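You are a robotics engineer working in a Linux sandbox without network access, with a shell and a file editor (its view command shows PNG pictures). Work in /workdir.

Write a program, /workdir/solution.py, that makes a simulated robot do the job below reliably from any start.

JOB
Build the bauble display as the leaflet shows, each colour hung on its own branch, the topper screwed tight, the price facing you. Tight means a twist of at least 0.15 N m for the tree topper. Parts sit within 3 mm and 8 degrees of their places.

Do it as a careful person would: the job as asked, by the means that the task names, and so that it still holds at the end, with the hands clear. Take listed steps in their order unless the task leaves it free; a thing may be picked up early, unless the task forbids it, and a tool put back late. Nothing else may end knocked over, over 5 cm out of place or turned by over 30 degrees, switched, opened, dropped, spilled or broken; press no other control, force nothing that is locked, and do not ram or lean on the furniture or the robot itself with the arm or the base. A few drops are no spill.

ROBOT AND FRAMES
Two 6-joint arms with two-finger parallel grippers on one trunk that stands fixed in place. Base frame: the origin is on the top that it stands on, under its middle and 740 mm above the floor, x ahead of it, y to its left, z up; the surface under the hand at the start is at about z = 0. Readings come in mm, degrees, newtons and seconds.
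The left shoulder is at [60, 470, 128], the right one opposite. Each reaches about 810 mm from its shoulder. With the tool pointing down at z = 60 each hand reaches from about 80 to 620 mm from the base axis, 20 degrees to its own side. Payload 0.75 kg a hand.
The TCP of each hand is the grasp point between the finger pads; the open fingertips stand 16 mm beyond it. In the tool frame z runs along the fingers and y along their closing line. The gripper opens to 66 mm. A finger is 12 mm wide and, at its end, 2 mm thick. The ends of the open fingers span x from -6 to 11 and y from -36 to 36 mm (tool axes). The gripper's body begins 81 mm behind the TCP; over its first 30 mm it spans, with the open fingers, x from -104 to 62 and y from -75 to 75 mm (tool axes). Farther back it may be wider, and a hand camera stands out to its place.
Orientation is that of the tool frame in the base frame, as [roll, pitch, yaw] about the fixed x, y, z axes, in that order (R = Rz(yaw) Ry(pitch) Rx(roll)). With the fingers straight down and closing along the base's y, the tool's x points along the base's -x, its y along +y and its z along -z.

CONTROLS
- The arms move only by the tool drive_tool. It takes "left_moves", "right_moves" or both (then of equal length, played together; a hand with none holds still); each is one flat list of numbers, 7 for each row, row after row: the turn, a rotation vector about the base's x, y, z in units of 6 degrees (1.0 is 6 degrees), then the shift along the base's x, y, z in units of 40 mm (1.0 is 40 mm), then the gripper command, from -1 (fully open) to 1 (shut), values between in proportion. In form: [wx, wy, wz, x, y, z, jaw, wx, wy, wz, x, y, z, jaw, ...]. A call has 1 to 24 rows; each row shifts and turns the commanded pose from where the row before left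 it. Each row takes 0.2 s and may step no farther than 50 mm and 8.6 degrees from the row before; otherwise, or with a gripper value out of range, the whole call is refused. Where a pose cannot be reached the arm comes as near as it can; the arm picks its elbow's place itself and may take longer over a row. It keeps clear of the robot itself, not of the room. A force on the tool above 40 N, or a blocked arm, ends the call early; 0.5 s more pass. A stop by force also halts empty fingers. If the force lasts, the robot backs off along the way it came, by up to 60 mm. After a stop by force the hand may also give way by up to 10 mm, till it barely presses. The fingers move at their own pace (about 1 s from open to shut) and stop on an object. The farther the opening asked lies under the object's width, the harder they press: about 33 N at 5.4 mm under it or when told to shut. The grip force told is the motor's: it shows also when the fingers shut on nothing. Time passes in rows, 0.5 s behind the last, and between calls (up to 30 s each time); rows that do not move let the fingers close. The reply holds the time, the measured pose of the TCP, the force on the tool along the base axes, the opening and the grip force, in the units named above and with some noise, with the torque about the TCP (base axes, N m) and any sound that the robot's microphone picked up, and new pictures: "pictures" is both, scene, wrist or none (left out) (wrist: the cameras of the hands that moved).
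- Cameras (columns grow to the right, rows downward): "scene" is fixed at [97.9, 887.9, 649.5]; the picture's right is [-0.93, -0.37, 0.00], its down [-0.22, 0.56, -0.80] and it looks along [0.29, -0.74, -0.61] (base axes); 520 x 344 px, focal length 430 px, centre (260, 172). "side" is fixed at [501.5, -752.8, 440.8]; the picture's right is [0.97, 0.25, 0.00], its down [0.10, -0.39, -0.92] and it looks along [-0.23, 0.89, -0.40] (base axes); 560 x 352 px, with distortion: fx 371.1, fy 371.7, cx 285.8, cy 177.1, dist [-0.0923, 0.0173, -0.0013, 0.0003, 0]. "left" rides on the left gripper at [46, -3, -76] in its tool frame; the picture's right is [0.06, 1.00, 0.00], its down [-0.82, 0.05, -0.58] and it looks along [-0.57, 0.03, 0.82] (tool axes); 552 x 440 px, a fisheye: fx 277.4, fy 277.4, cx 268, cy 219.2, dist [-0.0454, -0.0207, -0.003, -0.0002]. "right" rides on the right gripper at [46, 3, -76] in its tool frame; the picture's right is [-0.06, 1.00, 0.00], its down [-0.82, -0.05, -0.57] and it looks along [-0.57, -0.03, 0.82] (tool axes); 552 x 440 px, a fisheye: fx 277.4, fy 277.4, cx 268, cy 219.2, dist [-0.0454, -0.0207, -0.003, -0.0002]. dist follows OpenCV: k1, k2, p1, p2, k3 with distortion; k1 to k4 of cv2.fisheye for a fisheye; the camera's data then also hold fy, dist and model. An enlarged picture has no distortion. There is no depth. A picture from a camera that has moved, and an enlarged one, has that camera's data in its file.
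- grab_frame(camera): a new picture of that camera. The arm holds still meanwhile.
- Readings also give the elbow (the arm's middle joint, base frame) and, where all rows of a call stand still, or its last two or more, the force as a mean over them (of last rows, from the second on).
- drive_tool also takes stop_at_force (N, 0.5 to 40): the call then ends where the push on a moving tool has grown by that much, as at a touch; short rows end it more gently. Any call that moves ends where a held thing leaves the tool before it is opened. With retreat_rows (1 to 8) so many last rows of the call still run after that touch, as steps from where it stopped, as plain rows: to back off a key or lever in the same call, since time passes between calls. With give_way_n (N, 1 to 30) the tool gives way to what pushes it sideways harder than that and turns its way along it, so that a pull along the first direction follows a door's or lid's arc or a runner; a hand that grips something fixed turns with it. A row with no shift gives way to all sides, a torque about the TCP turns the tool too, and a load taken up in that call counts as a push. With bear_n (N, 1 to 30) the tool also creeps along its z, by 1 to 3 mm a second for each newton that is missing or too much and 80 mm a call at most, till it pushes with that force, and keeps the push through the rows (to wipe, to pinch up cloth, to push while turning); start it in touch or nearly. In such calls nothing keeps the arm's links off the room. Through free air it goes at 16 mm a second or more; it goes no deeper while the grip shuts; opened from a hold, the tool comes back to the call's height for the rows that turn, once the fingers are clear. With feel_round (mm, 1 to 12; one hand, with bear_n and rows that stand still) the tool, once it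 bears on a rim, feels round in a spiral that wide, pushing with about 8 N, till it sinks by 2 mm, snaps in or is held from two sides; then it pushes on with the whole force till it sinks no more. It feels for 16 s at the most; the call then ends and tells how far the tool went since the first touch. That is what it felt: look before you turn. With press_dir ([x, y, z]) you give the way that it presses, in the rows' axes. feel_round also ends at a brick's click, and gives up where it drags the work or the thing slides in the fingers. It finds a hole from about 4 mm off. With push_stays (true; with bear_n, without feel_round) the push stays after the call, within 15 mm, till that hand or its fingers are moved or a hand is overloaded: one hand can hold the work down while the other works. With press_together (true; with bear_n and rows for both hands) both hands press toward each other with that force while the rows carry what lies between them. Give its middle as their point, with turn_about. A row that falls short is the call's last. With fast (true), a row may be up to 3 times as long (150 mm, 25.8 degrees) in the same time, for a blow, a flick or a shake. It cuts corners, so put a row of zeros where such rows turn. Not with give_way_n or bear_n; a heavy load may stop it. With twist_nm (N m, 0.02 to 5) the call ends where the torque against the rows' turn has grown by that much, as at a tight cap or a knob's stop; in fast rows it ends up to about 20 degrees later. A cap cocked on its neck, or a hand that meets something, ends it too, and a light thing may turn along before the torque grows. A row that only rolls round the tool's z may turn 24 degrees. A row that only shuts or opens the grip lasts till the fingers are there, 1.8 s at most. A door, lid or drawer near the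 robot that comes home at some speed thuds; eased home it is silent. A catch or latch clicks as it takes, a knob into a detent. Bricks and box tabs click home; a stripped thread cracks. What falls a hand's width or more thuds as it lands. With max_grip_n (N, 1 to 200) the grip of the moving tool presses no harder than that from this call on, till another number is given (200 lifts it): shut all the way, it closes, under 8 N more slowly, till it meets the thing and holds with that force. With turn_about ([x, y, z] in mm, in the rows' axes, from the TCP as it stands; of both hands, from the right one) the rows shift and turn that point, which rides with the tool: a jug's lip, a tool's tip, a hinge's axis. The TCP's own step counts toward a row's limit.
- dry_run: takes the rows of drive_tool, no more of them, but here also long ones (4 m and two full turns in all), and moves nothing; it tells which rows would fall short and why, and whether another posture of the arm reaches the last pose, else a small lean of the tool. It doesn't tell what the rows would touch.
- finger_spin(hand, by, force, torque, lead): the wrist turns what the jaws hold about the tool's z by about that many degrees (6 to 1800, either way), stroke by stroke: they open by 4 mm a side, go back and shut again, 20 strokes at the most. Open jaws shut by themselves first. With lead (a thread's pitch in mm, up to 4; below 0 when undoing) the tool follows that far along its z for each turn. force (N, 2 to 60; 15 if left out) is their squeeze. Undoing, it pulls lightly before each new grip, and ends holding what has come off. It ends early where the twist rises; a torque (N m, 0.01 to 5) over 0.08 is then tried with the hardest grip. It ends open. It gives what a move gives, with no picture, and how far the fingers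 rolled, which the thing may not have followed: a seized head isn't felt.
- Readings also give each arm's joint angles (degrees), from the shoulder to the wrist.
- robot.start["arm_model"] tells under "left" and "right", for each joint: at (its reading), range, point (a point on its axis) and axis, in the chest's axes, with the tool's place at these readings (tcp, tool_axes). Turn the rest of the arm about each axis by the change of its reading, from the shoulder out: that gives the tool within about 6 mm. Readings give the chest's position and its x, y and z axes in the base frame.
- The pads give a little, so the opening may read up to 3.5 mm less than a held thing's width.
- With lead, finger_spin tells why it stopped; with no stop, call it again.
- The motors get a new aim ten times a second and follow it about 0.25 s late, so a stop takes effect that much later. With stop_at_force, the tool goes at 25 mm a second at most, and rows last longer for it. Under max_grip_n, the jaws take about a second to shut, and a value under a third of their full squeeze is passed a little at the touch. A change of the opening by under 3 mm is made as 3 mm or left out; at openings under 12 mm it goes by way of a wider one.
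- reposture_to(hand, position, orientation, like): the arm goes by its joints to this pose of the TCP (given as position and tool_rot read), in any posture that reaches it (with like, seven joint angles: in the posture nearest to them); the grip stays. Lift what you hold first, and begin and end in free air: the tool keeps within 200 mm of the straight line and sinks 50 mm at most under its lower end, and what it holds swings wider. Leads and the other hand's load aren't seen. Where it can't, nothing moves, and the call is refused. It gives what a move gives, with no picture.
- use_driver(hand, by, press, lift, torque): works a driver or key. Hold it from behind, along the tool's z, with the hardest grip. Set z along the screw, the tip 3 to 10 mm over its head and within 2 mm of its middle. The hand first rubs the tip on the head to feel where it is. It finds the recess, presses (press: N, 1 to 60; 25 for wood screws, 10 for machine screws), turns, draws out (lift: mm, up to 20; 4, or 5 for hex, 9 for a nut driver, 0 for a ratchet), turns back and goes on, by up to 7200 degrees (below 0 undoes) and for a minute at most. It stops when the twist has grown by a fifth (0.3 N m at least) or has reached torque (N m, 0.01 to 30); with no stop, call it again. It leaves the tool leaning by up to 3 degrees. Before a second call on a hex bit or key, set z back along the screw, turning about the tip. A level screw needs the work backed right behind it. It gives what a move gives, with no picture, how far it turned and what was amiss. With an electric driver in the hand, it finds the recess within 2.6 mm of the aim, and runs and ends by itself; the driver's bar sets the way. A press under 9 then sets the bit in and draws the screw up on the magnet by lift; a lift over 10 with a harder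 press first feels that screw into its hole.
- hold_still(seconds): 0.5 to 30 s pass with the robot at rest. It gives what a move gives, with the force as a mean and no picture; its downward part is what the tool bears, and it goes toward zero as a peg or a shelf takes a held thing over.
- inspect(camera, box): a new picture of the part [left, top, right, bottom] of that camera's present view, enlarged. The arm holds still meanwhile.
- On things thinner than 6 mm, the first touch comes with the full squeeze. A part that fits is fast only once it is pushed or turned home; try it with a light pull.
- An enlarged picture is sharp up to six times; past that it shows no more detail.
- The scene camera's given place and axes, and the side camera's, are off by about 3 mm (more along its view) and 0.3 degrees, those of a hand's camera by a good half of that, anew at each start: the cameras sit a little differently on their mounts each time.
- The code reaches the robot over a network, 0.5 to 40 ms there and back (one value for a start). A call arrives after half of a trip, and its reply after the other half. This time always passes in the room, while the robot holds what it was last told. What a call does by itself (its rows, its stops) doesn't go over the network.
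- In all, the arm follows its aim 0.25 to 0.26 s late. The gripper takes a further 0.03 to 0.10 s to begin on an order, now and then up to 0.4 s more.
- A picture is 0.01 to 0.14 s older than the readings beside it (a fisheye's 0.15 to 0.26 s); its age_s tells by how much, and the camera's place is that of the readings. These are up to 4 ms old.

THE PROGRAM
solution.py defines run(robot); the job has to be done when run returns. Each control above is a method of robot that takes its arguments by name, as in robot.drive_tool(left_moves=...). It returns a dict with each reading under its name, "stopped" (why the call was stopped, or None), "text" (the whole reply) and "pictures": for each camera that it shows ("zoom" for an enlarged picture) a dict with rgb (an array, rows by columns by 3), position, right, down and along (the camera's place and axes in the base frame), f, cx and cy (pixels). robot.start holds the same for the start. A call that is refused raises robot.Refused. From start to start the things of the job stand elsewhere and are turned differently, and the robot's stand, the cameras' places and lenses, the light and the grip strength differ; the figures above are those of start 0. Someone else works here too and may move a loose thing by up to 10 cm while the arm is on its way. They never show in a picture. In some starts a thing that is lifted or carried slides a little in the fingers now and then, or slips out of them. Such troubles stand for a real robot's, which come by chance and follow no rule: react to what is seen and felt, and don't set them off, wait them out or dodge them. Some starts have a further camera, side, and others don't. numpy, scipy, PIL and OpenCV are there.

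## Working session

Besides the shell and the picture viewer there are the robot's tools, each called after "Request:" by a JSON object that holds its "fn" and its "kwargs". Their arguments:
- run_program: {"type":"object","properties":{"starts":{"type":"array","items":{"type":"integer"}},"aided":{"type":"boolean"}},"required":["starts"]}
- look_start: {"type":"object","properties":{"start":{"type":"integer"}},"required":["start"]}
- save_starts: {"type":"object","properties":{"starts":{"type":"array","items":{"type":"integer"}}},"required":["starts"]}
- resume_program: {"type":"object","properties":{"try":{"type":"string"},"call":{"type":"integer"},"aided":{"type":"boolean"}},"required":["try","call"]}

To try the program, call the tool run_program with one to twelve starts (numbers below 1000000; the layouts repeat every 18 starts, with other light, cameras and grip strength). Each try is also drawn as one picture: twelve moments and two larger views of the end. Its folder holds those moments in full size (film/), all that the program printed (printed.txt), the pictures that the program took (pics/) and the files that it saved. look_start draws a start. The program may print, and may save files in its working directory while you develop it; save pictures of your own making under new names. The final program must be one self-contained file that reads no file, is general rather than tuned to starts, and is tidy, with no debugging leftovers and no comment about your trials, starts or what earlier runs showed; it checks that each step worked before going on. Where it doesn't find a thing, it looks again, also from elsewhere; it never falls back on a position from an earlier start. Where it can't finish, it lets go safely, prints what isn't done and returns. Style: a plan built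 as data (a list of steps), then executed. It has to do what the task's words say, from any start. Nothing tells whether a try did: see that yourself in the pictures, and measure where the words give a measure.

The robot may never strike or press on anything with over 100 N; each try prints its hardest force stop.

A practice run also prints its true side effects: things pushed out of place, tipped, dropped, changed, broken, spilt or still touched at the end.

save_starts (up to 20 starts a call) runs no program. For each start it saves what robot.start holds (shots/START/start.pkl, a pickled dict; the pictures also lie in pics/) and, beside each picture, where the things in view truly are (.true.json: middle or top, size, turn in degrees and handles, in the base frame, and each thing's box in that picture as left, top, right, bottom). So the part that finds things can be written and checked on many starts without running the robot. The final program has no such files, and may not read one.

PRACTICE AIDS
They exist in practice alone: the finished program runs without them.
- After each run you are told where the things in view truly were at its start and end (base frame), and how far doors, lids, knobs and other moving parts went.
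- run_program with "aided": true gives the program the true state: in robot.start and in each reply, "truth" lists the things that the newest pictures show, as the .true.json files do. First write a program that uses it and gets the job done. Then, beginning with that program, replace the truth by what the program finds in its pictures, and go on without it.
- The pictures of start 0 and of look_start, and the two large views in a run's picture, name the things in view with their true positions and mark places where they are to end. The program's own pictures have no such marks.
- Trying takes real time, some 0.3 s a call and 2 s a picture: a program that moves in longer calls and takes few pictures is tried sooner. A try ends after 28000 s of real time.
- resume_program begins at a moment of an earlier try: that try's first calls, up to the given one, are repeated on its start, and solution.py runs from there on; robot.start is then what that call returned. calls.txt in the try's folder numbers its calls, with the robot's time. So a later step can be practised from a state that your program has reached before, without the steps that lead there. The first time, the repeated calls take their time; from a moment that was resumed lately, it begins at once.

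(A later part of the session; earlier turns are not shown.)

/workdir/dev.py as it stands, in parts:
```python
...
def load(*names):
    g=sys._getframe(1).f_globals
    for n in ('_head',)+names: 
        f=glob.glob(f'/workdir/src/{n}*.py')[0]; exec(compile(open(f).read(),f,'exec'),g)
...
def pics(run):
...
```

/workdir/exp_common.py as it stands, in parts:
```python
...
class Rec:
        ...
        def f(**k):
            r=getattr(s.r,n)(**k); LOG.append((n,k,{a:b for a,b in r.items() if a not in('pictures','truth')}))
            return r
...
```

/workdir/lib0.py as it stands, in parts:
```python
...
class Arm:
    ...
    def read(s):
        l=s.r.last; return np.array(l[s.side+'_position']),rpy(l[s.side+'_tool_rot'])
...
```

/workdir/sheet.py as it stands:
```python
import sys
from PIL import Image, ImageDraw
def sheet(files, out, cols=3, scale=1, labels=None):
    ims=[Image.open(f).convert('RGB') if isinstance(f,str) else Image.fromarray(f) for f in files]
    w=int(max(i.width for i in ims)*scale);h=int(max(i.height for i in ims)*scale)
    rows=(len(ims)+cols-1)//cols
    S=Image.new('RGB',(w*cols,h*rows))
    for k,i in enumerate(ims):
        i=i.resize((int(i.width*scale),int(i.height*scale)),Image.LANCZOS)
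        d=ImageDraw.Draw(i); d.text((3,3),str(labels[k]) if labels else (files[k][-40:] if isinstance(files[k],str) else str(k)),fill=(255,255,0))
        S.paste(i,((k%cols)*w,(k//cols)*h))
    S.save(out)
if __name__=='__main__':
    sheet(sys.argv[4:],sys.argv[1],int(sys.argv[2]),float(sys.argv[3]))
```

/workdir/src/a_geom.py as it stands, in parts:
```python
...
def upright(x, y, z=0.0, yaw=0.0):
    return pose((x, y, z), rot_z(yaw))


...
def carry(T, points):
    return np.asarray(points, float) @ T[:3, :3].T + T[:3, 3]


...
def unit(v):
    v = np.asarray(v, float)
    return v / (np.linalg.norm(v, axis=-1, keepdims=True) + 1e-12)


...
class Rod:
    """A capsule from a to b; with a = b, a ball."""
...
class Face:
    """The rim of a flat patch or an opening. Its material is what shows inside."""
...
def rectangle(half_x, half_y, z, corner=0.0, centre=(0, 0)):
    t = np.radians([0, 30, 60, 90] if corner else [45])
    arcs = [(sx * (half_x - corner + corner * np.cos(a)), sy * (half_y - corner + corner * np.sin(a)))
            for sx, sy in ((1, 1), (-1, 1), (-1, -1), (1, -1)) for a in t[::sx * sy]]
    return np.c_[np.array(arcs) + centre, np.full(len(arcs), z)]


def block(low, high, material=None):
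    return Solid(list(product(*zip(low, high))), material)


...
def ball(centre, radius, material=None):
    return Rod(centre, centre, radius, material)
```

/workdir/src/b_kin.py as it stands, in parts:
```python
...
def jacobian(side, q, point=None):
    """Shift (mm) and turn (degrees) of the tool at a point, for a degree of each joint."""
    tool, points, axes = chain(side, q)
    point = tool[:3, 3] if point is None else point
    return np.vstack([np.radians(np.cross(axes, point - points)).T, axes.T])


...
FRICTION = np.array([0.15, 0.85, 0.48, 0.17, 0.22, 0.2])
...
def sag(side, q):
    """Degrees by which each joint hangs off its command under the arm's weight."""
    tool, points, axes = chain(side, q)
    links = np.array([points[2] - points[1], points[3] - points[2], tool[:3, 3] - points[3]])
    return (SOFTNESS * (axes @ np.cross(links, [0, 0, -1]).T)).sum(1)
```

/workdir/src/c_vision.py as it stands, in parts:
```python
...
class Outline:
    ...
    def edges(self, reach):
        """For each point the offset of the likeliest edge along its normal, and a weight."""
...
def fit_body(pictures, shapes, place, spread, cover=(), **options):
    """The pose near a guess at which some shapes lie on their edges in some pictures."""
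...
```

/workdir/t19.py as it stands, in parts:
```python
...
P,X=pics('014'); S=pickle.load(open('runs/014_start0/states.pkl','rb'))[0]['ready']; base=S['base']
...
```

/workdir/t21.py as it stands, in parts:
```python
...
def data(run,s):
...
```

```bash
cd /workdir; cat src/h_post.py exp_common.py e4.py; cat t21.py
```

```text
# ---------------------------------------------------------------- onto the post

def above_stud(cell, thing, base, yaw, height):
    """The tool's pose that has the held thing on the post's axis, its underside at a height over the stud."""
    return base @ upright(0, 0, STUD_TOP + height + thing.kind.half, yaw) @ inverse(thing.in_hand)


def choose_yaw(cell, thing, seat, extra=(0,)):
    """The turn about the post at which the left hand has most room from the stud down to the seat."""
    arm, room, rated = cell.left, cell.room(cell.left), []
    for symmetry in thing.kind.symmetries:
        yaw = heading((seat @ symmetry)[:, 0])
        heights = np.linspace(10, seat[2, 3] - thing.kind.half - STUD_TOP, 5)
        tools = [above_stud(cell, thing, cell.base, yaw + more, height) for height in heights for more in extra]
        gap = spare(arm, tools + [backed(tools[-1], 45)], room, thing.kind.opening)
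        if gap > 0:
            rated.append((min(gap, 12) - max(strain(arm, tool) for tool in tools), yaw))
    if not rated:
        raise Slipped(arm)
    return max(rated)[1]


def sight_post(cell, thing, yaw):
    """The base's pose as the left hand finds it by the post's top, from either side of it."""
    arm, pictures = cell.left, []
    for aside in (18, -18):
        tool = above_stud(cell, thing, cell.base, yaw, 10) @ pose((0, aside, 0))
        arm.move(tool) if pictures else arm.travel(tool, cell.room(arm))
        pictures.append(cell.close_up(arm, thing, arm.tool @ thing.in_hand, [carry(cell.base, [(0, 0, POST_TOP - 35)])]))
        if not holding(cell, arm, pictures[-1]):
            raise Slipped(arm)
        pictures[-1].cover.append((thing.body.shapes, inverse(arm.mount) @ thing.in_hand, 0.5))
    top, fitted = pose((0, 0, POST_TOP)), [(other.body.shapes, other.place) for other in cell.things if other.seat is not None]
    B = np.block([[np.eye(3), np.radians(np.cross(np.eye(3), -top[:3, 3]).T)], [np.zeros((3, 3)), np.eye(3)]]) * [4, 4, 2, 0.4, 0.4, 0.5]
    base, fit = fit_body(pictures, POST.shapes, cell.base, B @ B.T, fitted, slide=50, reaches=(14, 10, 6, 4, 2.5, 2))
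    note("post", pictures, fit, base @ top, cell.base @ top)
    if min(fit.support) < 0.4:
        raise Trouble("the post is not where it was")
    return base


def onto_stud(cell, thing, yaw, depth):
    """Lowers the held thing some way over the stud, and tells the base's pose as it was found."""
    arm = cell.left
    for _ in range(5):
        base = sight_post(cell, thing, yaw)
        mouth = carry(thing.in_hand, (0, 0, -thing.kind.half))
        for _ in range(2):
            miss = arm.settle(above_stud(cell, thing, base, yaw, 3), mouth)
            height = carry(inverse(base) @ arm.tool, mouth)[2] - STUD_TOP
            arm.drive([shifted(arm.aim, [0, 0, -(height + depth) * k / 4]) for k in range(1, 5)], 1)
            at = carry(inverse(base) @ arm.tool, mouth) - [0, 0, STUD_TOP]
            note("stud", miss, height, at, cell.reply["left_contact_force"])
            if at[2] < -0.45 * depth:
                return base
            arm.move(above_stud(cell, thing, base, yaw, 6), 5, free=False)
    raise Trouble("the %s does not go onto the stud" % thing.name)


def slide_on(cell, thing, seat):
    """Puts a sleeve or a branch on the post and carries it down to its seat."""
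    arm, kind = cell.left, thing.kind
    if not pick(cell, arm, thing, kind.grips()):
        bring_near(cell, thing)
        if not pick(cell, arm, thing, kind.grips()):
            raise Trouble("there is no room to take the " + thing.name)
    yaw = choose_yaw(cell, thing, seat)
    base = onto_stud(cell, thing, yaw, 10)

    def lag(height, turned=0.0, stride=4.0):
        tool = above_stud(cell, thing, base, yaw + turned, height)
        arm.move(tool, stride, free=False, rest=1)
        note("down", height, turned, difference(arm.tool, tool), cell.reply["left_contact_force"], cell.reply["stopped"])
        return arm.tool[2, 3] - tool[2, 3]

    bottom = seat[2, 3] - kind.half - STUD_TOP + 1
    for height in np.linspace(max(bottom, -25), bottom, 2 + int((-25 - bottom) / 40)):
        if not any(lag(height, turned) < 4 for turned in (0, 2, -2, 4, -4)):
            raise Trouble("the %s sticks on the post" % thing.name)
    let_go(cell, arm, base @ upright(0, 0, seat[2, 3], yaw))
    if not cell.see(arm, thing, 6) or abs(carry(inverse(base), thing.place[:3, 3])[2] - seat[2, 3]) > 4:
        raise Trouble("the %s is not on its seat" % thing.name)
    thing.seat = upright(0, 0, seat[2, 3], yaw)
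    thing.place = cell.base @ thing.seat

import pickle,sys,time,traceback
LOG=[]
class Rec:
    def __init__(s,robot): s.r=robot; s.start=robot.start; s.Refused=robot.Refused; LOG.append(('start',{},robot.start))
    def __getattr__(s,n):
        def f(**k):
            r=getattr(s.r,n)(**k); LOG.append((n,k,{a:b for a,b in r.items() if a not in('pictures','truth')}))
            return r
        return f
np.set_printoptions(precision=1,suppress=True,linewidth=200)
PICS=[]; FITS=[]; STATES={}; LAST=[None]; BASECALL=[0]
_pi=Picture.__init__
def _rec(self,data,tint,camera=None,cover=()):
    _pi(self,data,tint,camera,cover); self.index=len(PICS); PICS.append((data,tint,self.camera,[(p,m) for s,p,m in cover],LAST[0]))
Picture.__init__=_rec
_call=Cell.call
def _c(self,control,**k):
    r=_call(self,control,**k); LAST[0]=(control,k.get('camera'),self.reply['left_grip_width'],self.reply['right_grip_width'],len(LOG)-1); return r
Cell.call=_c
NOTES=open('notes.txt','w')
def ncall(): return BASECALL[0]+len(LOG)-1
def note(*a):
    out=[]
    if a[0]=='match': a=(a[0],a[1],[a[2]],a[3],difference(a[4],a[5]))
    if a[0]=='post': a=(a[0],a[1],a[2],difference(a[3],a[4]))
    for x in a:
        if isinstance(x,list) and x and isinstance(x[0],Picture): out.append('pic'+','.join(str(p.index) for p in x))
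        elif isinstance(x,Fit):
            out.append('sup '+','.join('%.2f/%d'%sc for sc in zip(x.support,x.counts))); i=0
            for o,pl in zip(getattr(x,'outlines',[]),x.places(x.x)):
                if len(o.uv): FITS.append((o.picture.index,o.pixels(pl),x.found[i:i+len(o.uv)])); i+=len(o.uv)
        elif isinstance(x,float): out.append('%.1f'%x)
        elif isinstance(x,(list,np.ndarray)): out.append('['+' '.join('%.1f'%v for v in np.ravel(x))+']')
        else: out.append(str(x))
    print(ncall(),*out,file=NOTES,flush=True)
def state(c):
    return dict(base=c.base,surveyed=c.surveyed,things=[(t.place,t.in_hand,t.seat) for t in c.things],n=ncall(),
        arms={a.side:dict(offsets=a.offsets,opening=a.opening,aim=a.aim,push=a.push,tint=a.tint,mount=a.mount,told_mount=a.told_mount,held=a.held and c.things.index(a.held)) for a in (c.left,c.right)})
def mark(c,name): STATES[name]=state(c); note('== mark',name)
def restore(robot,run,name):
    import glob
    S,first=pickle.load(open(glob.glob('/workdir/runs/%s*/states.pkl'%run)[0],'rb')); S=S[name]
    now=robot.start; robot.start=first; c=Cell(robot); c.reply=now; BASECALL[0]=S['n']
    c.base,c.surveyed=S['base'],S['surveyed']
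    for t,x in zip(c.things,S['things']): t.place,t.in_hand,t.seat=x
    for a in (c.left,c.right):
        a.__dict__.update(S['arms'][a.side]); a.held=None if a.held is None else c.things[a.held]; a.read=read_joints(a.side,now)
    return c
def save(robot,extra=None):
    pickle.dump(LOG,open('log.pkl','wb')); pickle.dump((PICS,dict(extra or {},fits=FITS)),open('pics.pkl','wb')); pickle.dump((STATES,robot.start),open('states.pkl','wb'))
def named(c,name): return [t for t in c.things if t.name==name and t.seat is None]
def run(robot):
    robot=Rec(robot)
    try:
        c=Cell(robot); c.prepare()
        print('; '.join(f"{t.name[:3]}({t.place[0,3]:.0f},{t.place[1,3]:.0f},{heading(t.place[:,0]):.0f}){t.score:.1f}" for t in c.things))
        mark(c,'ready')
        slide_on(c,named(c,'long sleeve')[0],upright(0,0,67.5)); mark(c,'s0')
        slide_on(c,named(c,'longest branch')[0],upright(0,0,112)); mark(c,'b1')
    except Exception: traceback.print_exc(file=sys.stdout)
    finally: save(robot)
from dev import *
load('a_','b_')
def data(run,s):
    L=log(run); q=read_joints(s,L[0][2]); aim=forward(s,q-sag(s,q)); rows=[]
    for n,k,r in L[1:]:
        if n!='drive_tool' or s+'_moves' not in k:
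            if 'left_position' in r: q=read_joints(s,r)
            continue
        q0=q; M=np.array(k[s+'_moves']).reshape(-1,7); cs=[joints_for(s,aim,q)]
        for m in M: aim=nudged(aim,np.r_[m[3:6]*40,m[:3]*6]); cs.append(joints_for(s,aim,cs[-1]))
        q=read_joints(s,r); c=cs[-1]
        sg=np.sign(cs[-1]-cs[-2]); ok=(np.abs(q-q0)>0.12)&(len(M)>1)&(np.abs(cs[-1]-cs[-2])>0.02)
        rows.append((q,q-q0,sg,ok,c-q+sag(s,q),len(M)))
    return rows
def kf(rows,s,R,qa,qb,qf):
    x=np.c_[np.zeros(6),FRICTION]; P=np.array([np.diag([.3,.4*f])**2 for f in FRICTION]); E=[]
    for q,dq,sg,ok,y,n in rows:
        far=np.abs(dq).max(); e=np.zeros(6)
        for j in range(6):
            P[j]+=np.diag([qa**2+qb**2*far,qf**2*far*FRICTION[j]**2])
            if ok[j]:
                H=np.array([1,sg[j]]); e[j]=y[j]-H@x[j]; K=P[j]@H/(H@P[j]@H+R*R); x[j]+=K*e[j]; P[j]-=np.outer(K,H@P[j])
        if n>1 and far<8 and ok.sum()>2: E.append(jacobian(s,q)@e)
    return np.sqrt(np.mean(np.square(E),0)),x,len(E)
for run,s in (('015','left'),('015','right'),('012','left')):
    rows=data(run,s)
    for R,qa,qb,qf in [(100,0,0,0),(.15,.05,0,0),(.15,.02,.02,0),(.15,.02,.02,.02),(.15,.02,.04,.04),(.3,.02,.02,.02),(.1,.05,.04,.04)]:
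        e,x,n=kf(rows,s,R,qa,qb,qf); print(run,s,(R,qa,qb,qf),n,e,x[:,1] if R==.3 else '')
```

```bash
cd /workdir; cat dev.py ov.py dry.py mock.py; ls runs | tail -5; cat runs/015*/notes.txt | head -70
```

```text
import pickle,glob,os,sys
import numpy as np
np.set_printoptions(precision=2,suppress=True,linewidth=170)
def load(*names):
    g=sys._getframe(1).f_globals
    for n in ('_head',)+names: 
        f=glob.glob(f'/workdir/src/{n}*.py')[0]; exec(compile(open(f).read(),f,'exec'),g)
def log(run): return pickle.load(open(glob.glob(f'/workdir/runs/{run}*/log.pkl')[0],'rb'))
def draw(fit,k=0,scale=1,gain=1.2):
    import cv2
    pics=[]
    for o in fit.outlines:
        if not any(o.picture is p for p in pics): pics.append(o.picture)
    pic=pics[k]; im=cv2.resize(np.clip(pic.colour*gain,0,255).astype(np.uint8),None,fx=scale,fy=scale,interpolation=cv2.INTER_CUBIC)
    P=fit.places(fit.x); i=0
    for o,pl in zip(fit.outlines,P):
        n=len(o.uv)
        if o.picture is pic:
            for (u,v),f in zip(o.pixels(pl),fit.found[i:i+n]): cv2.circle(im,(int(((u+.5)*scale-.5)*16),int(((v+.5)*scale-.5)*16)),14,(0,255,255) if f else (255,0,255),-1,cv2.LINE_AA,4)
        i+=n
    return im
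def campose(p):
    from scipy.spatial.transform import Rotation
    T=np.eye(4); T[:3,3]=p['position']; T[:3,:3]=Rotation.from_matrix(np.array([p['right'],p['down'],p['along']]).T).as_matrix(); return T
def pics(run):
    import sys
    G=sys._getframe(1).f_globals
    P,X=pickle.load(open(glob.glob(f'/workdir/runs/{run}*/pics.pkl')[0],'rb'))
    class Lazy:
        def __init__(s): s.c={}; s.raw=P
        def __len__(s): return len(P)
        def __getitem__(s,i):
            if i not in s.c:
                d,t,c,cov,last=P[i]; w=last and last[2 if last[1]=='left' else 3]
                s.c[i]=G['Picture'](d,t,c,[(G['fingers'](round(w)).shapes,p,m) for p,m in cov[:1]])
            return s.c[i]
    return Lazy(),X
# ov.py RUN out idx... : pictures with their fitted outlines
from dev import *
import cv2
from sheet import sheet
P,X=pickle.load(open(glob.glob(f'/workdir/runs/{sys.argv[1]}*/pics.pkl')[0],'rb'))
ims=[]; idx=[int(i) for i in sys.argv[2:]]
for i in idx:
    im=np.clip(P[i][0]['rgb']/P[i][1]*1.25,0,255).astype(np.uint8).copy()
    if not os.environ.get('RAW'):
      for k,uv,found in X['fits']:
        if k==i:
            for (u,v),f in zip(uv,found): cv2.circle(im,(int(u*16),int(v*16)),12,(0,255,255) if f else (255,0,255),-1,cv2.LINE_AA,4)
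    ims.append(im)
n=len(ims); sheet(ims,'v/a.png',min(n,3 if n<=6 else 4),float(os.environ.get('S',0.8 if n<=6 else 0.65)),idx)
# dry.py [layouts]: kinematic run of solution.py with perfect perception
import time,json,sys,pickle,traceback,os
from mock import Mock
LAY=pickle.load(open('layouts.pkl','rb'))
def go(k):
    G={}; exec(compile(open('solution.py').read(),'solution.py','exec'),G); np=G['np']; G['save']=lambda *x:0
    class F: support=[1,1]; information=np.eye(6); x=0; counts=[99]
    base,places=LAY[k]; m=Mock(k,G); C=G['Cell']; A=G['Arm']; out=[]; cells=[]
    C.base_in=lambda s,p:base; G['fit_body']=lambda p,sh,pl,*a,**o:(pl,F); A.calibrate_mount=lambda s:F; A.zoom=lambda s,*a,**k:type('P',(),dict(cover=[],camera=s.tool@s.mount,f=500))()
    C.cover=lambda *a,**k:[]; C.calibrate=lambda *a:0
    if not os.environ.get('FULL'): C.survey=lambda *a:[]
    def rec(pics,things,**k):
        for t,p in zip(things,places):
            if t.place is None and t.in_hand is None: t.place,t.score=p,1
    G['recognise']=rec; G['note']=lambda *a:out.append(a) if a[0]=='dry' else 0; G['mark']=lambda *a:0
    cl=A.close
    def close(s,f):
        cl(s,f); tip=G['carry'](s.tool,G['PAD']); ts=[t for t in s.cell.things if t.place is not None]
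        t=s.held or min(ts,key=lambda t:t.body.gap(t.place,np.r_[tip,0][None])); m.span[s.side]=t.kind.span-1; s.drive([],1)
    A.close=close
    G['print']=lambda *a,**k:out.append(a); G['traceback']=type('T',(),dict(print_exc=staticmethod(lambda file=None:out.append((traceback.format_exc()[-int(os.environ.get('TB',70)):],))))); t=time.time()
    try: G['run'](m)
    except Exception: out.append((traceback.format_exc()[-600:],))
    return f"{k} calls {m.calls} rows {m.rows} {time.time()-t:.0f}s "+' | '.join(' '.join(str(x) for x in a if str(x)!='dry') for a in out if not str(a[0]).startswith('lon('))
if __name__=='__main__':
    from multiprocessing import Pool
    for r in Pool(2).imap(go,list(map(int,sys.argv[1:])) or range(18)): print(r,flush=True)
import pickle,numpy as np
class Mock:
    """kinematics only; pictures repeat the start's"""
    class Refused(Exception): pass
    def __init__(s,k,G):
        s.start=pickle.load(open(f'/workdir/shots/{k}/start.pkl','rb')); s.G=G; s.r=dict(s.start); s.aim={}; s.q={}; s.rows=0; s.calls=0; s.span=dict(left=0,right=0); s.mount={}
        for a in ('left','right'):
            q=G['read_joints'](a,s.start); s.q[a]=q; s.aim[a]=G['forward'](a,q-G['sag'](a,q)); s.mount[a]=G['inverse'](G['forward'](a,q))@G['camera_pose'](s.start['pictures'][a])
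    def drive_tool(s,**k):
        G=s.G; r=dict(s.r); s.calls+=1
        for a in ('left','right'):
            if a+'_moves' not in k: continue
            M=np.array(k[a+'_moves']).reshape(-1,7); assert 1<=len(M)<=24; s.rows+=len(M)
            for m in M:
                assert np.linalg.norm(m[:3])*6<=8.6 and np.linalg.norm(m[3:6])*40<=50 and abs(m[6])<=1,m
                s.aim[a]=G['nudged'](s.aim[a],np.r_[m[3:6]*40,m[:3]*6]); c=G['joints_for'](a,s.aim[a],s.q[a]); assert c is not None,'out of reach'
                c=c+G['sag'](a,c); s.q[a]=np.clip(s.q[a],c-G['FRICTION'],c+G['FRICTION'])
            q=s.q[a]; T,P,_=G['chain'](a,q); sg=-1 if a=='left' else 1
            r[a+'_position']=T[:3,3]; r[a+'_tool_rot']=G['Rotation'].from_matrix(T[:3,:3]).as_euler('xyz',degrees=True); r[a+'_elbow']=P[2]
            r[a+'_joint angles']=[q[0]*sg,q[1],0,q[2],q[3]*sg,q[4],q[5]*sg]; r[a+'_grip_width']=max((1-M[-1,6])*33,s.span[a] if M[-1,6]>.99 else 0)
        r['stopped']=None; s.r=r; return r
    def pic(s,c):
        d=dict(s.start['pictures'][c])
        if c in s.q:
            C=s.G['forward'](c,s.q[c])@s.mount[c]; d.update(position=C[:3,3],right=C[:3,0],down=C[:3,1],along=C[:3,2])
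        return d
    def grab_frame(s,camera): return {'pictures':{camera:s.pic(camera)}}
    def inspect(s,camera,box): return {'pictures':{'zoom':s.pic(camera)}}
011_start0
012_start0
013_start0
014_start0
015_start0
```

View /workdir/start0/pics/000_scene.png

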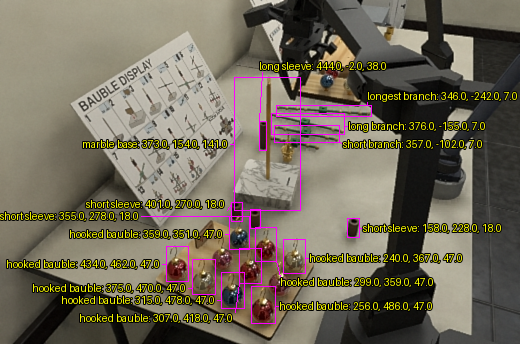

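```bash
cd /workdir; ls runs/015*; cut -c1-170 runs/015*/printed.txt | head -70; python t21.py
```

```text
calls.txt
film
film.png
log.pkl
pics
pics.pkl
printed.txt
solution.py
states.pkl
lon(341,-251,12)0.9; lon(375,-165,175)1.0; sho(355,-110,-2)0.9; sho(368,-52,-2)1.1; lon(446,-12,1)1.0; sho(361,271,-1)1.2; sho(407,261,-2)1.1; sho(163,228,-1)0.9; top(365
== mark ready 68
73 match long sleeve pic23 sup 0.84/258 [-3.6 -0.2 0.2 -0.0 -0.0 0.2]
76 match long sleeve pic24 sup 0.80/264 [-0.5 0.4 0.4 -0.0 0.0 0.3]
82 take long sleeve [-0.6 -0.1 3.2 0.4 -0.2 -0.4] 20.4
85 match long sleeve pic25 sup 0.92/156 [1.0 -0.2 0.7 -0.7 -0.1 0.2]
89 match long sleeve pic26 sup 0.99/154 [-0.6 0.3 -0.4 0.2 -0.5 0.0]
92 match long sleeve pic27 sup 0.97/154 [-0.0 -0.0 0.0 -0.1 0.0 0.1]
92 post pic26,27 sup 0.59/76,0.61/76 [0.3 0.1 0.2 0.1 -0.0 -0.0]
98 stud [0.4 0.0 -1.1 -0.3 -0.3 0.1] 4.1 [1.9 -1.0 -7.2] [8.6 -17.6 10.1]
99 down -25.0 0 [0.6 0.7 -1.0 0.1 0.2 0.3] [9.5 -16.2 8.9] None
100 down -62.8 0 [-0.3 0.2 0.0 -0.1 -0.0 0.0] [8.4 -15.2 6.1] None
101 down -100.7 0 [-0.4 -0.1 1.4 -0.1 0.0 -0.1] [-0.2 -2.3 6.8] None
102 down -138.5 0 [-0.8 0.7 1.2 -0.2 0.1 -0.0] [0.9 -3.6 6.7] None
103 down -176.3 0 [-0.3 0.2 1.2 -0.3 0.1 0.1] [1.3 -1.4 6.4] None
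104 down -214.2 0 [-0.6 0.6 1.7 -0.3 -0.0 0.1] [1.9 -0.5 5.2] None
105 down -252.0 0 [-1.0 0.5 2.2 -0.5 -0.3 -0.2] [0.7 -2.9 6.2] None
109 match long sleeve pic28 sup 0.88/203 [-0.2 -0.2 -0.6 -0.1 0.1 0.1]
== mark s0 109
115 match longest branch pic29 sup 0.54/397 [0.9 3.9 1.9 -0.0 0.1 -0.1]
118 match longest branch pic30 sup 0.59/434 [0.1 0.3 -0.1 0.1 -0.1 -0.3]
124 take longest branch [0.5 -0.0 2.5 -0.1 0.3 -0.2] 23.1
127 match longest branch pic31 sup 0.51/385 [0.1 -0.5 0.6 -0.1 0.2 0.2]
132 match longest branch pic32 sup 0.50/381 [0.7 0.5 -0.5 -0.1 -0.1 0.1]
136 dry [220.0 125.0] -90 24
141 match longest branch pic33 sup 0.51/466 [-0.1 4.4 -0.1 -0.0 -0.3 -0.8]
144 match longest branch pic34 sup 0.50/457 [-0.3 0.3 -0.1 -0.1 -0.2 -0.0]
150 take longest branch [-0.0 -0.1 0.9 0.0 0.0 -0.2] 23.5
153 match longest branch pic35 sup 0.35/373 [-0.4 -2.4 0.6 -2.6 -0.3 0.3]
153 match longest branch pic35 sup 0.35/373 [-0.4 -2.4 0.6 -2.6 -0.3 0.3]
157 match longest branch pic36 sup 0.42/462 [2.0 -1.0 -0.0 -2.2 0.1 -0.2]
160 match longest branch pic37 sup 0.45/459 [-0.3 -0.6 -0.1 -0.5 0.2 0.2]
163 match longest branch pic38 sup 0.54/461 [-0.0 -0.1 0.1 -0.4 0.0 0.0]
166 take longest branch [-0.1 -0.5 1.1 -0.2 -0.0 -0.0] 23.5
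169 match longest branch pic39 sup 0.31/367 [-0.4 -1.4 1.2 0.0 -0.2 -0.0]
169 match longest branch pic39 sup 0.28/373 [-0.6 -0.1 0.4 -0.6 0.1 0.1]
173 match longest branch pic40 sup 0.47/467 [1.4 -0.4 -0.1 0.1 -0.0 0.0]
176 match longest branch pic41 sup 0.49/468 [-0.1 -0.1 0.1 0.1 -0.1 0.1]
179 match longest branch pic42 sup 0.56/458 [-0.0 0.0 0.1 -0.2 0.1 -0.0]
184 take longest branch [0.2 -0.4 0.1 -0.2 -0.1 -0.3] 23.1
187 match longest branch pic43 sup 0.39/364 [0.0 -1.4 0.9 0.1 1.0 0.3]
187 match longest branch pic43 sup 0.30/372 [0.2 -0.0 -0.0 -0.6 0.3 0.3]
191 match longest branch pic44 sup 0.50/462 [3.1 2.9 0.1 0.0 0.1 -2.4]
194 match longest branch pic45 sup 0.49/462 [-0.0 0.3 -0.1 0.1 -0.0 -0.1]
197 match longest branch pic46 sup 0.55/459 [-0.1 0.1 -0.2 -0.2 0.0 -0.0]
201 take longest branch [-0.5 -0.4 0.5 -0.1 0.0 -0.1] 23.1
204 match longest branch pic47 sup 0.38/365 [0.4 -1.2 1.4 0.2 1.0 0.4]
204 match longest branch pic47 sup 0.37/365 [0.4 -1.2 1.4 0.2 1.0 0.4]
208 match longest branch pic48 sup 0.49/450 [-3.3 3.6 0.5 0.0 -0.0 0.5]
211 match longest branch pic49 sup 0.52/462 [-0.1 0.6 -0.1 0.1 0.0 -0.1]
214 match longest branch pic50 sup 0.52/461 [-0.2 0.0 -0.4 -0.1 -0.1 0.1]
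217 take longest branch [0.3 -0.7 0.8 -0.2 -0.1 -0.0] 23.5
220 match longest branch pic51 sup 0.37/364 [0.4 -1.5 1.1 0.2 0.8 0.3]
220 match longest branch pic51 sup 0.37/364 [0.4 -1.5 1.1 0.2 0.8 0.3]
224 match longest branch pic52 sup 0.49/470 [2.2 -0.2 0.1 0.1 -0.1 -0.0]
227 match longest branch pic53 sup 0.50/467 [-0.1 0.2 -0.1 0.0 0.0 0.1]
230 match longest branch pic54 sup 0.53/462 [-0.4 -0.0 0.0 -0.1 0.0 0.1]
234 take longest branch [0.7 0.2 0.7 -0.1 -0.1 0.0] 23.1
237 match longest branch pic55 sup 0.29/369 [-0.4 -0.1 0.2 -0.5 0.2 0.0]
237 match longest branch pic55 sup 0.29/369 [-0.4 -0.1 0.2 -0.5 0.2 0.0]
241 match longest branch pic56 sup 0.45/466 [1.6 -0.3 0.0 0.1 -0.0 -0.2]
Traceback (most recent call last):
  File "solution.py", line 1533, in run
    slide_on(c,named(c,'longest branch')[0],upright(0,0,112)); mark(c,'b1')
    ~~~~~~~~^^^^^^^^^^^^^^^^^^^^^^^^^^^^^^^^^^^^^^^^^^^^^^^^^
  File "solution.py", line 1455, in slide_on
    if not pick(cell, arm, thing, kind.grips()):
           ~~~~^^^^^^^^^^^^^^^^^^^^^^^^^^^^^^^^
  File "solution.py", line 1332, in pick
    raise Trouble("the %s hand does not get hold of the %s" % (arm.side, thing.name))
015 left (100, 0, 0, 0) 29 [0.58 0.98 4.28 0.49 0.39 0.18] 
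015 left (0.15, 0.05, 0, 0) 29 [0.78 0.57 2.24 0.22 0.16 0.18] 
015 left (0.15, 0.02, 0.02, 0) 29 [0.69 0.48 1.97 0.18 0.13 0.14] 
015 left (0.15, 0.02, 0.02, 0.02) 29 [0.69 0.6  2.11 0.2  0.14 0.15] 
015 left (0.15, 0.02, 0.04, 0.04) 29 [0.68 0.61 2.19 0.2  0.15 0.16] 
015 left (0.3, 0.02, 0.02, 0.02) 29 [0.7  0.63 2.05 0.2  0.14 0.16] [0.13 1.32 0.6  0.15 0.3  0.19]
015 left (0.1, 0.05, 0.04, 0.04) 29 [0.71 0.63 2.25 0.21 0.16 0.17] 
015 right (100, 0, 0, 0) 5 [0.64 1.32 4.03 0.41 0.32 0.11] 
015 right (0.15, 0.05, 0, 0) 5 [0.64 0.7  2.2  0.27 0.18 0.16] 
015 right (0.15, 0.02, 0.02, 0) 5 [0.86 0.66 2.23 0.3  0.18 0.17] 
015 right (0.15, 0.02, 0.02, 0.02) 5 [0.9  0.77 1.97 0.31 0.18 0.18] 
015 right (0.15, 0.02, 0.04, 0.04) 5 [1.05 0.85 2.   0.33 0.18 0.19] 
015 right (0.3, 0.02, 0.02, 0.02) 5 [0.74 0.73 2.04 0.28 0.19 0.17] [0.18 1.18 0.62 0.23 0.2  0.24]
015 right (0.1, 0.05, 0.04, 0.04) 5 [1.11 0.9  2.11 0.33 0.18 0.19] 
012 left (100, 0, 0, 0) 163 [1.25 1.32 1.94 0.31 0.22 0.57] 
012 left (0.15, 0.05, 0, 0) 163 [0.62 0.67 0.82 0.14 0.16 0.21] 
012 left (0.15, 0.02, 0.02, 0) 163 [0.58 0.61 0.79 0.14 0.16 0.2 ] 
012 left (0.15, 0.02, 0.02, 0.02) 163 [0.57 0.62 0.77 0.14 0.16 0.21] 
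012 left (0.15, 0.02, 0.04, 0.04) 163 [0.6  0.64 0.82 0.14 0.16 0.21] 
012 left (0.3, 0.02, 0.02, 0.02) 163 [0.56 0.61 0.73 0.14 0.16 0.2 ] [0.16 0.72 0.61 0.16 0.31 0.17]
012 left (0.1, 0.05, 0.04, 0.04) 163 [0.63 0.68 0.89 0.15 0.17 0.22] 
```

```bash
cd /workdir; cat > t22.py <<'E'
exec(open('t21.py').read().split('def kf')[0])
def kf(rows,s,R,qa,qb,qf,F0,k,p2,p3):
    x=np.c_[np.zeros(6),np.ones(6),np.zeros(6)]; P=np.array([np.diag([.3,p2,p3])**2 for f in FRICTION]); E=[]
    for q,dq,sg,ok,y,n in rows:
        far=np.abs(dq).max(); e=np.zeros(6); S=sag(s,q); fr=F0+k*np.abs(S)
        for j in range(6):
            P[j]+=np.diag([qa**2+qb**2*far,qf**2*far,0])
            if ok[j]:
                H=np.array([1,sg[j]*fr[j],S[j]]); e[j]=y[j]-H@x[j]; K=P[j]@H/(H@P[j]@H+R*R); x[j]+=K*e[j]; P[j]-=np.outer(K,H@P[j])
        if n>1 and far<8 and ok.sum()>2: E.append(jacobian(s,q)@e)
    return np.sqrt(np.mean(np.square(E),0)),x,len(E)
D={(run,s):data(run,s) for run,s in (('015','left'),('015','right'),('012','left'),('014','left'),('013','left'))}
for (run,s),rows in D.items():
    for j in (1,2):
        A=np.array([[1,sag(s,q)[j],sg[j],sg[j]*abs(sag(s,q)[j])] for q,dq,sg,ok,y,n in rows if ok[j]]); b=np.array([y[j] for q,dq,sg,ok,y,n in rows if ok[j]])
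        x=np.linalg.lstsq(A,b,rcond=None)[0]; print(run,s,j,len(b),x,np.std(b-A@x).round(2),'sag range',A[:,1].min().round(2),A[:,1].max().round(2))
E
python t22.py
```

```text
015 left 1 57 [-0.13 -0.08  0.47  0.6 ] 0.22 sag range 0.01 1.63
015 left 2 59 [-0.05 -0.33  1.01 -1.84] 0.35 sag range 0.19 0.37
015 right 1 21 [-0.35  0.11  0.78  0.3 ] 0.13 sag range 0.45 1.66
015 right 2 22 [-0.54  1.04  0.67 -0.16] 0.25 sag range 0.22 0.4
012 left 1 152 [ 0.04 -0.21  0.51  0.53] 0.17 sag range 0.16 1.08
012 left 2 195 [ 0.09 -0.9   0.64 -0.15] 0.16 sag range 0.18 0.4
014 left 1 24 [ 0.01 -0.2   0.64  0.38] 0.2 sag range 0.1 1.6
014 left 2 24 [-2.81  8.31 -0.15  1.85] 0.35 sag range 0.28 0.37
013 left 1 1 [0.18 0.2  0.18 0.2 ] 0.0 sag range 1.08 1.08
013 left 2 1 [-0.42 -0.13  0.42  0.13] 0.0 sag range 0.3 0.3
```

```bash
cd /workdir; cat >> t22.py <<'E'
print()
for key in (('015','left'),('015','right'),('012','left'),('014','left')):
  rows=D[key]
  for name,args in dict(old=(.3,.02,.02,.02,FRICTION,np.zeros(6),.4,0),load=(.25,.02,.02,.01,np.array([.15,.5,.6,.16,.28,.19]),np.array([0,.5,0,0,0,0]),.3,0),
      load3=(.25,.02,.02,.01,np.array([.15,.5,.6,.16,.28,.19]),np.array([0,.5,0,0,0,0]),.3,.2),
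      load4=(.15,.02,.02,.005,np.array([.15,.5,.5,.14,.24,.19]),np.array([0,.5,.3,.3,.3,0]),.3,.2),
      load5=(.15,.04,.01,.005,np.array([.15,.5,.5,.14,.24,.19]),np.array([0,.5,.3,.3,.3,0]),.3,.2)).items():
    e,x,n=kf(rows,key[1],*args); print(key,name,n,e,x[:,1],x[1,2].round(2))
E
python t22.py | tail -21
```

```text
('015', 'left') old 29 [0.7  0.63 2.05 0.2  0.14 0.16] [0.88 1.55 1.24 0.88 1.38 0.96] 0.0
('015', 'left') load 29 [0.71 0.59 1.06 0.17 0.12 0.15] [0.94 1.13 0.98 0.98 1.08 1.02] 0.0
('015', 'left') load3 29 [0.71 0.59 1.14 0.18 0.12 0.15] [0.94 1.13 0.98 0.98 1.08 1.02] -0.03
('015', 'left') load4 29 [0.72 0.56 0.95 0.18 0.12 0.14] [0.95 1.14 1.03 1.02 1.01 1.01] -0.02
('015', 'left') load5 29 [0.77 0.62 1.21 0.19 0.12 0.15] [0.98 1.14 1.03 1.03 1.02 1.02] -0.03
('015', 'right') old 5 [0.74 0.73 2.04 0.28 0.19 0.17] [1.18 1.39 1.29 1.33 0.91 1.18] 0.0
('015', 'right') load 5 [0.77 0.53 1.04 0.17 0.16 0.17] [1.13 1.04 1.02 1.28 0.76 1.19] 0.0
('015', 'right') load3 5 [0.77 0.54 1.03 0.19 0.17 0.17] [1.13 1.02 1.02 1.28 0.75 1.19] 0.1
('015', 'right') load4 5 [0.83 0.54 0.91 0.21 0.15 0.17] [1.17 1.02 1.02 1.43 0.74 1.22] 0.16
('015', 'right') load5 5 [0.72 0.56 1.   0.2  0.16 0.17] [1.18 1.01 1.02 1.42 0.76 1.24] 0.17
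('012', 'left') old 163 [0.56 0.61 0.73 0.14 0.16 0.2 ] [1.09 0.84 1.27 0.96 1.41 0.85] 0.0
('012', 'left') load 163 [0.54 0.6  0.72 0.14 0.15 0.2 ] [1.12 1.03 1.01 1.02 1.11 0.92] 0.0
('012', 'left') load3 163 [0.54 0.6  0.72 0.14 0.15 0.2 ] [1.12 1.03 1.01 1.02 1.11 0.92] 0.06
('012', 'left') load4 163 [0.55 0.62 0.74 0.14 0.15 0.2 ] [1.13 1.01 0.98 0.91 1.11 0.92] 0.14
('012', 'left') load5 163 [0.56 0.64 0.75 0.14 0.15 0.21] [1.17 1.01 0.98 0.92 1.1  0.93] 0.18
('014', 'left') old 5 [0.89 0.6  1.4  0.21 0.08 0.13] [1.43 1.29 1.17 1.3  1.55 1.36] 0.0
('014', 'left') load 5 [0.59 0.58 1.01 0.09 0.19 0.13] [1.34 0.99 0.92 1.25 1.19 1.33] 0.0
('014', 'left') load3 5 [0.57 0.58 1.19 0.1  0.19 0.14] [1.34 0.99 0.92 1.25 1.19 1.33] -0.14
('014', 'left') load4 5 [0.61 0.77 1.28 0.11 0.16 0.16] [1.38 1.   0.91 1.27 1.26 1.37] -0.16
('014', 'left') load5 5 [0.74 0.71 1.21 0.11 0.17 0.14] [1.44 1.   0.89 1.28 1.25 1.4 ] -0.18
```

```bash
cd /workdir; cat > t23.py <<'E'
from dev import *
load('a_','b_','c_','d_')
P,X=pics('015')
S,_=pickle.load(open(glob.glob('runs/015*/states.pkl')[0],'rb'))
def shapes(rb,rr,xs):
    end=max(xs)
    return [block((-12, -12, -7), (12, 12, 7), "green")] + [Rod((12 * s, 0, 0), (end * s, 0, 0), rr, "green") for s in (1, -1)]+[ball((s*x,0,0),rb,'wood') for s in(1,-1) for x in xs]+ [Face(rectangle(4.15, 4.15, z), (0, 0, z / 7)) for z in (7, -7)]
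p0=S['s0']['things'][0][0]; print(p0)
for i,guess in ((29,p0),(30,p0),(33,upright(220,125,7,-90)),(34,upright(220,125,7,-90)),(38,upright(220,125,7,-90)),(46,upright(220,125,7,-90))):
    pic=P[i]; pl,f=fit_body([pic],shapes(5.6,3.2,(53,79,111,137)),guess,[5,5,2,.8,.8,10],slide=40,reaches=(14,10,6,4,2.5,2))
    out=[]
    # per-bead radius and place from misses
    o=f.outlines[0]; d=np.linalg.norm(carry(pl,o.points)-pic.camera[:3,3],axis=1)/pic.f
    off,tr=o.edges(8); 
    for x in (-137,-111,-79,-53,53,79,111,137):
        r=(o.names=='wood')&(np.abs(o.points[:,0]-x)<7)&(tr>.25)
        if r.sum()>8:
            n=unit(o.points[r]-[x,0,0]); A=np.c_[np.ones(r.sum()),n[:,0]]; b=off[r]*d[r]
            s=least_squares(lambda v:A@v-b,[0,0],loss='soft_l1',f_scale=.15).x; out.append('%d:r%.1f dx%.1f n%d'%(x,5.6+s[0],s[1],r.sum()))
    r=(o.names=='green')&(np.abs(o.points[:,0])>14)&(tr>.25); 
    print(i,'sup %.2f'%f.support[0],'rod %.2f'%(3.2+np.median(off[r]*d[r])),out)
E
python t23.py
```

```text
[[   0.98   -0.2    -0.    341.01]
 [   0.2     0.98    0.   -251.3 ]
 [   0.     -0.      1.      6.9 ]
 [   0.      0.      0.      1.  ]]
29 sup 0.80 rod 3.32 ['-79:r5.9 dx0.8 n14', '-53:r5.9 dx0.8 n16', '53:r5.9 dx-1.5 n23']
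30 sup 0.77 rod 3.34 ['-111:r5.8 dx1.7 n12', '-79:r5.9 dx0.7 n14', '-53:r5.9 dx0.8 n17', '53:r5.9 dx-1.4 n22']
33 sup 0.66 rod 3.35 ['-111:r5.9 dx1.9 n12', '-79:r5.9 dx1.0 n15', '-53:r5.9 dx0.9 n15', '53:r5.9 dx-1.5 n30', '79:r5.9 dx-1.6 n22']
34 sup 0.66 rod 3.19 ['-137:r6.3 dx-21.5 n9', '-111:r6.0 dx21.0 n11', '-79:r6.2 dx-6.8 n12', '-53:r6.0 dx-5.9 n12', '53:r5.7 dx0.5 n48', '79:r5.7 dx0.1 n62']
38 sup 0.62 rod 3.26 ['-111:r6.1 dx13.1 n12', '-79:r6.2 dx-6.4 n14', '-53:r6.0 dx-3.9 n14', '53:r5.8 dx0.5 n46', '79:r5.7 dx0.2 n44']
46 sup 0.63 rod 3.24 ['-111:r6.1 dx12.3 n12', '-79:r6.1 dx-7.8 n14', '-53:r6.0 dx-4.9 n14', '53:r5.8 dx0.4 n46', '79:r5.7 dx-0.0 n42']
```

```bash
cd /workdir; ls shots/0 shots/0/pics; python - <<'E'
import json,glob
for f in glob.glob('shots/0/pics/*scene*.true.json'):
    d=json.load(open(f))
    for t in (d if isinstance(d,list) else d.get('things',d)):
        print(str(t)[:330])
E
```

```text
shots/0:
pics
start.pkl

shots/0/pics:
000_left.json
000_left.png
000_left.true.json
000_right.json
000_right.png
000_right.true.json
000_scene.json
000_scene.png
000_scene.true.json
000_side.json
000_side.png
000_side.true.json
{'name': 'marble base', 'centre': [373.0, 154.0, 141.0], 'size': [130.0, 130.0, 283.0], 'yaw': -82.0, 'tilt': 0, 'foot_top_z': [0.0, 283.0], 'box': [234, 77, 300, 210]}
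{'name': 'long sleeve', 'centre': [444.0, -2.0, 38.0], 'size': [22.0, 22.0, 75.0], 'yaw': -101.0, 'tilt': 0, 'foot_top_z': [0.0, 75.0], 'box': [259, 121, 266, 150]}
{'name': 'longest branch', 'centre': [346.0, -242.0, 7.0], 'size': [282.0, 24.0, 14.0], 'yaw': 13.0, 'tilt': 0, 'foot_top_z': [0.0, 14.0], 'box': [276, 105, 371, 116]}
{'name': 'hooked bauble', 'centre': [256.0, 486.0, 47.0], 'size': [40.0, 40.0, 80.0], 'yaw': -98.0, 'tilt': 0, 'foot_top_z': [7.0, 87.0], 'box': [251, 286, 275, 323]}
{'name': 'hooked bauble', 'centre': [307.0, 418.0, 47.0], 'size': [40.0, 40.0, 80.0], 'yaw': -98.0, 'tilt': 0, 'foot_top_z': [7.0, 87.0], 'box': [239, 248, 261, 283]}
{'name': 'hooked bauble', 'centre': [299.0, 359.0, 47.0], 'size': [40.0, 40.0, 80.0], 'yaw': -98.0, 'tilt': 0, 'foot_top_z': [7.0, 87.0], 'box': [255, 227, 276, 261]}
{'name': 'hooked bauble', 'centre': [434.0, 462.0, 47.0], 'size': [40.0, 40.0, 80.0], 'yaw': -98.0, 'tilt': 0, 'foot_top_z': [7.0, 87.0], 'box': [166, 246, 188, 281]}
{'name': 'short sleeve', 'centre': [158.0, 228.0, 18.0], 'size': [22.0, 22.0, 36.0], 'yaw': -79.0, 'tilt': 0, 'foot_top_z': [0.0, 36.0], 'box': [347, 218, 359, 237]}
{'name': 'long branch', 'centre': [376.0, -155.0, 7.0], 'size': [234.0, 24.0, 14.0], 'yaw': -4.0, 'tilt': 0, 'foot_top_z': [0.0, 14.0], 'box': [271, 113, 344, 134]}
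{'name': 'hooked bauble', 'centre': [240.0, 367.0, 47.0], 'size': [40.0, 40.0, 80.0], 'yaw': -98.0, 'tilt': 0, 'foot_top_z': [7.0, 87.0], 'box': [283, 239, 305, 273]}
{'name': 'hooked bauble', 'centre': [375.0, 470.0, 47.0], 'size': [40.0, 40.0, 80.0], 'yaw': -98.0, 'tilt': 0, 'foot_top_z': [7.0, 87.0], 'box': [192, 259, 215, 294]}
{'name': 'short sleeve', 'centre': [355.0, 278.0, 18.0], 'size': [22.0, 22.0, 36.0], 'yaw': -93.0, 'tilt': 0, 'foot_top_z': [0.0, 36.0], 'box': [250, 209, 260, 228]}
{'name': 'short branch', 'centre': [357.0, -102.0, 7.0], 'size': [186.0, 24.0, 14.0], 'yaw': -1.0, 'tilt': 0, 'foot_top_z': [0.0, 14.0], 'box': [274, 125, 339, 142]}
{'name': 'hooked bauble', 'centre': [315.0, 478.0, 47.0], 'size': [40.0, 40.0, 80.0], 'yaw': -98.0, 'tilt': 0, 'foot_top_z': [7.0, 87.0], 'box': [221, 272, 244, 308]}
{'name': 'hooked bauble', 'centre': [359.0, 351.0, 47.0], 'size': [40.0, 40.0, 80.0], 'yaw': -98.0, 'tilt': 0, 'foot_top_z': [7.0, 87.0], 'box': [229, 216, 249, 249]}
{'name': 'short sleeve', 'centre': [401.0, 270.0, 18.0], 'size': [22.0, 22.0, 36.0], 'yaw': -54.0, 'tilt': 0, 'foot_top_z': [0.0, 36.0], 'box': [231, 202, 242, 221]}
```

```bash
cd /workdir; RAW=1 S=1.0 python ov.py 015 29 30 33 38 39 46
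```

```text
(no output)
```

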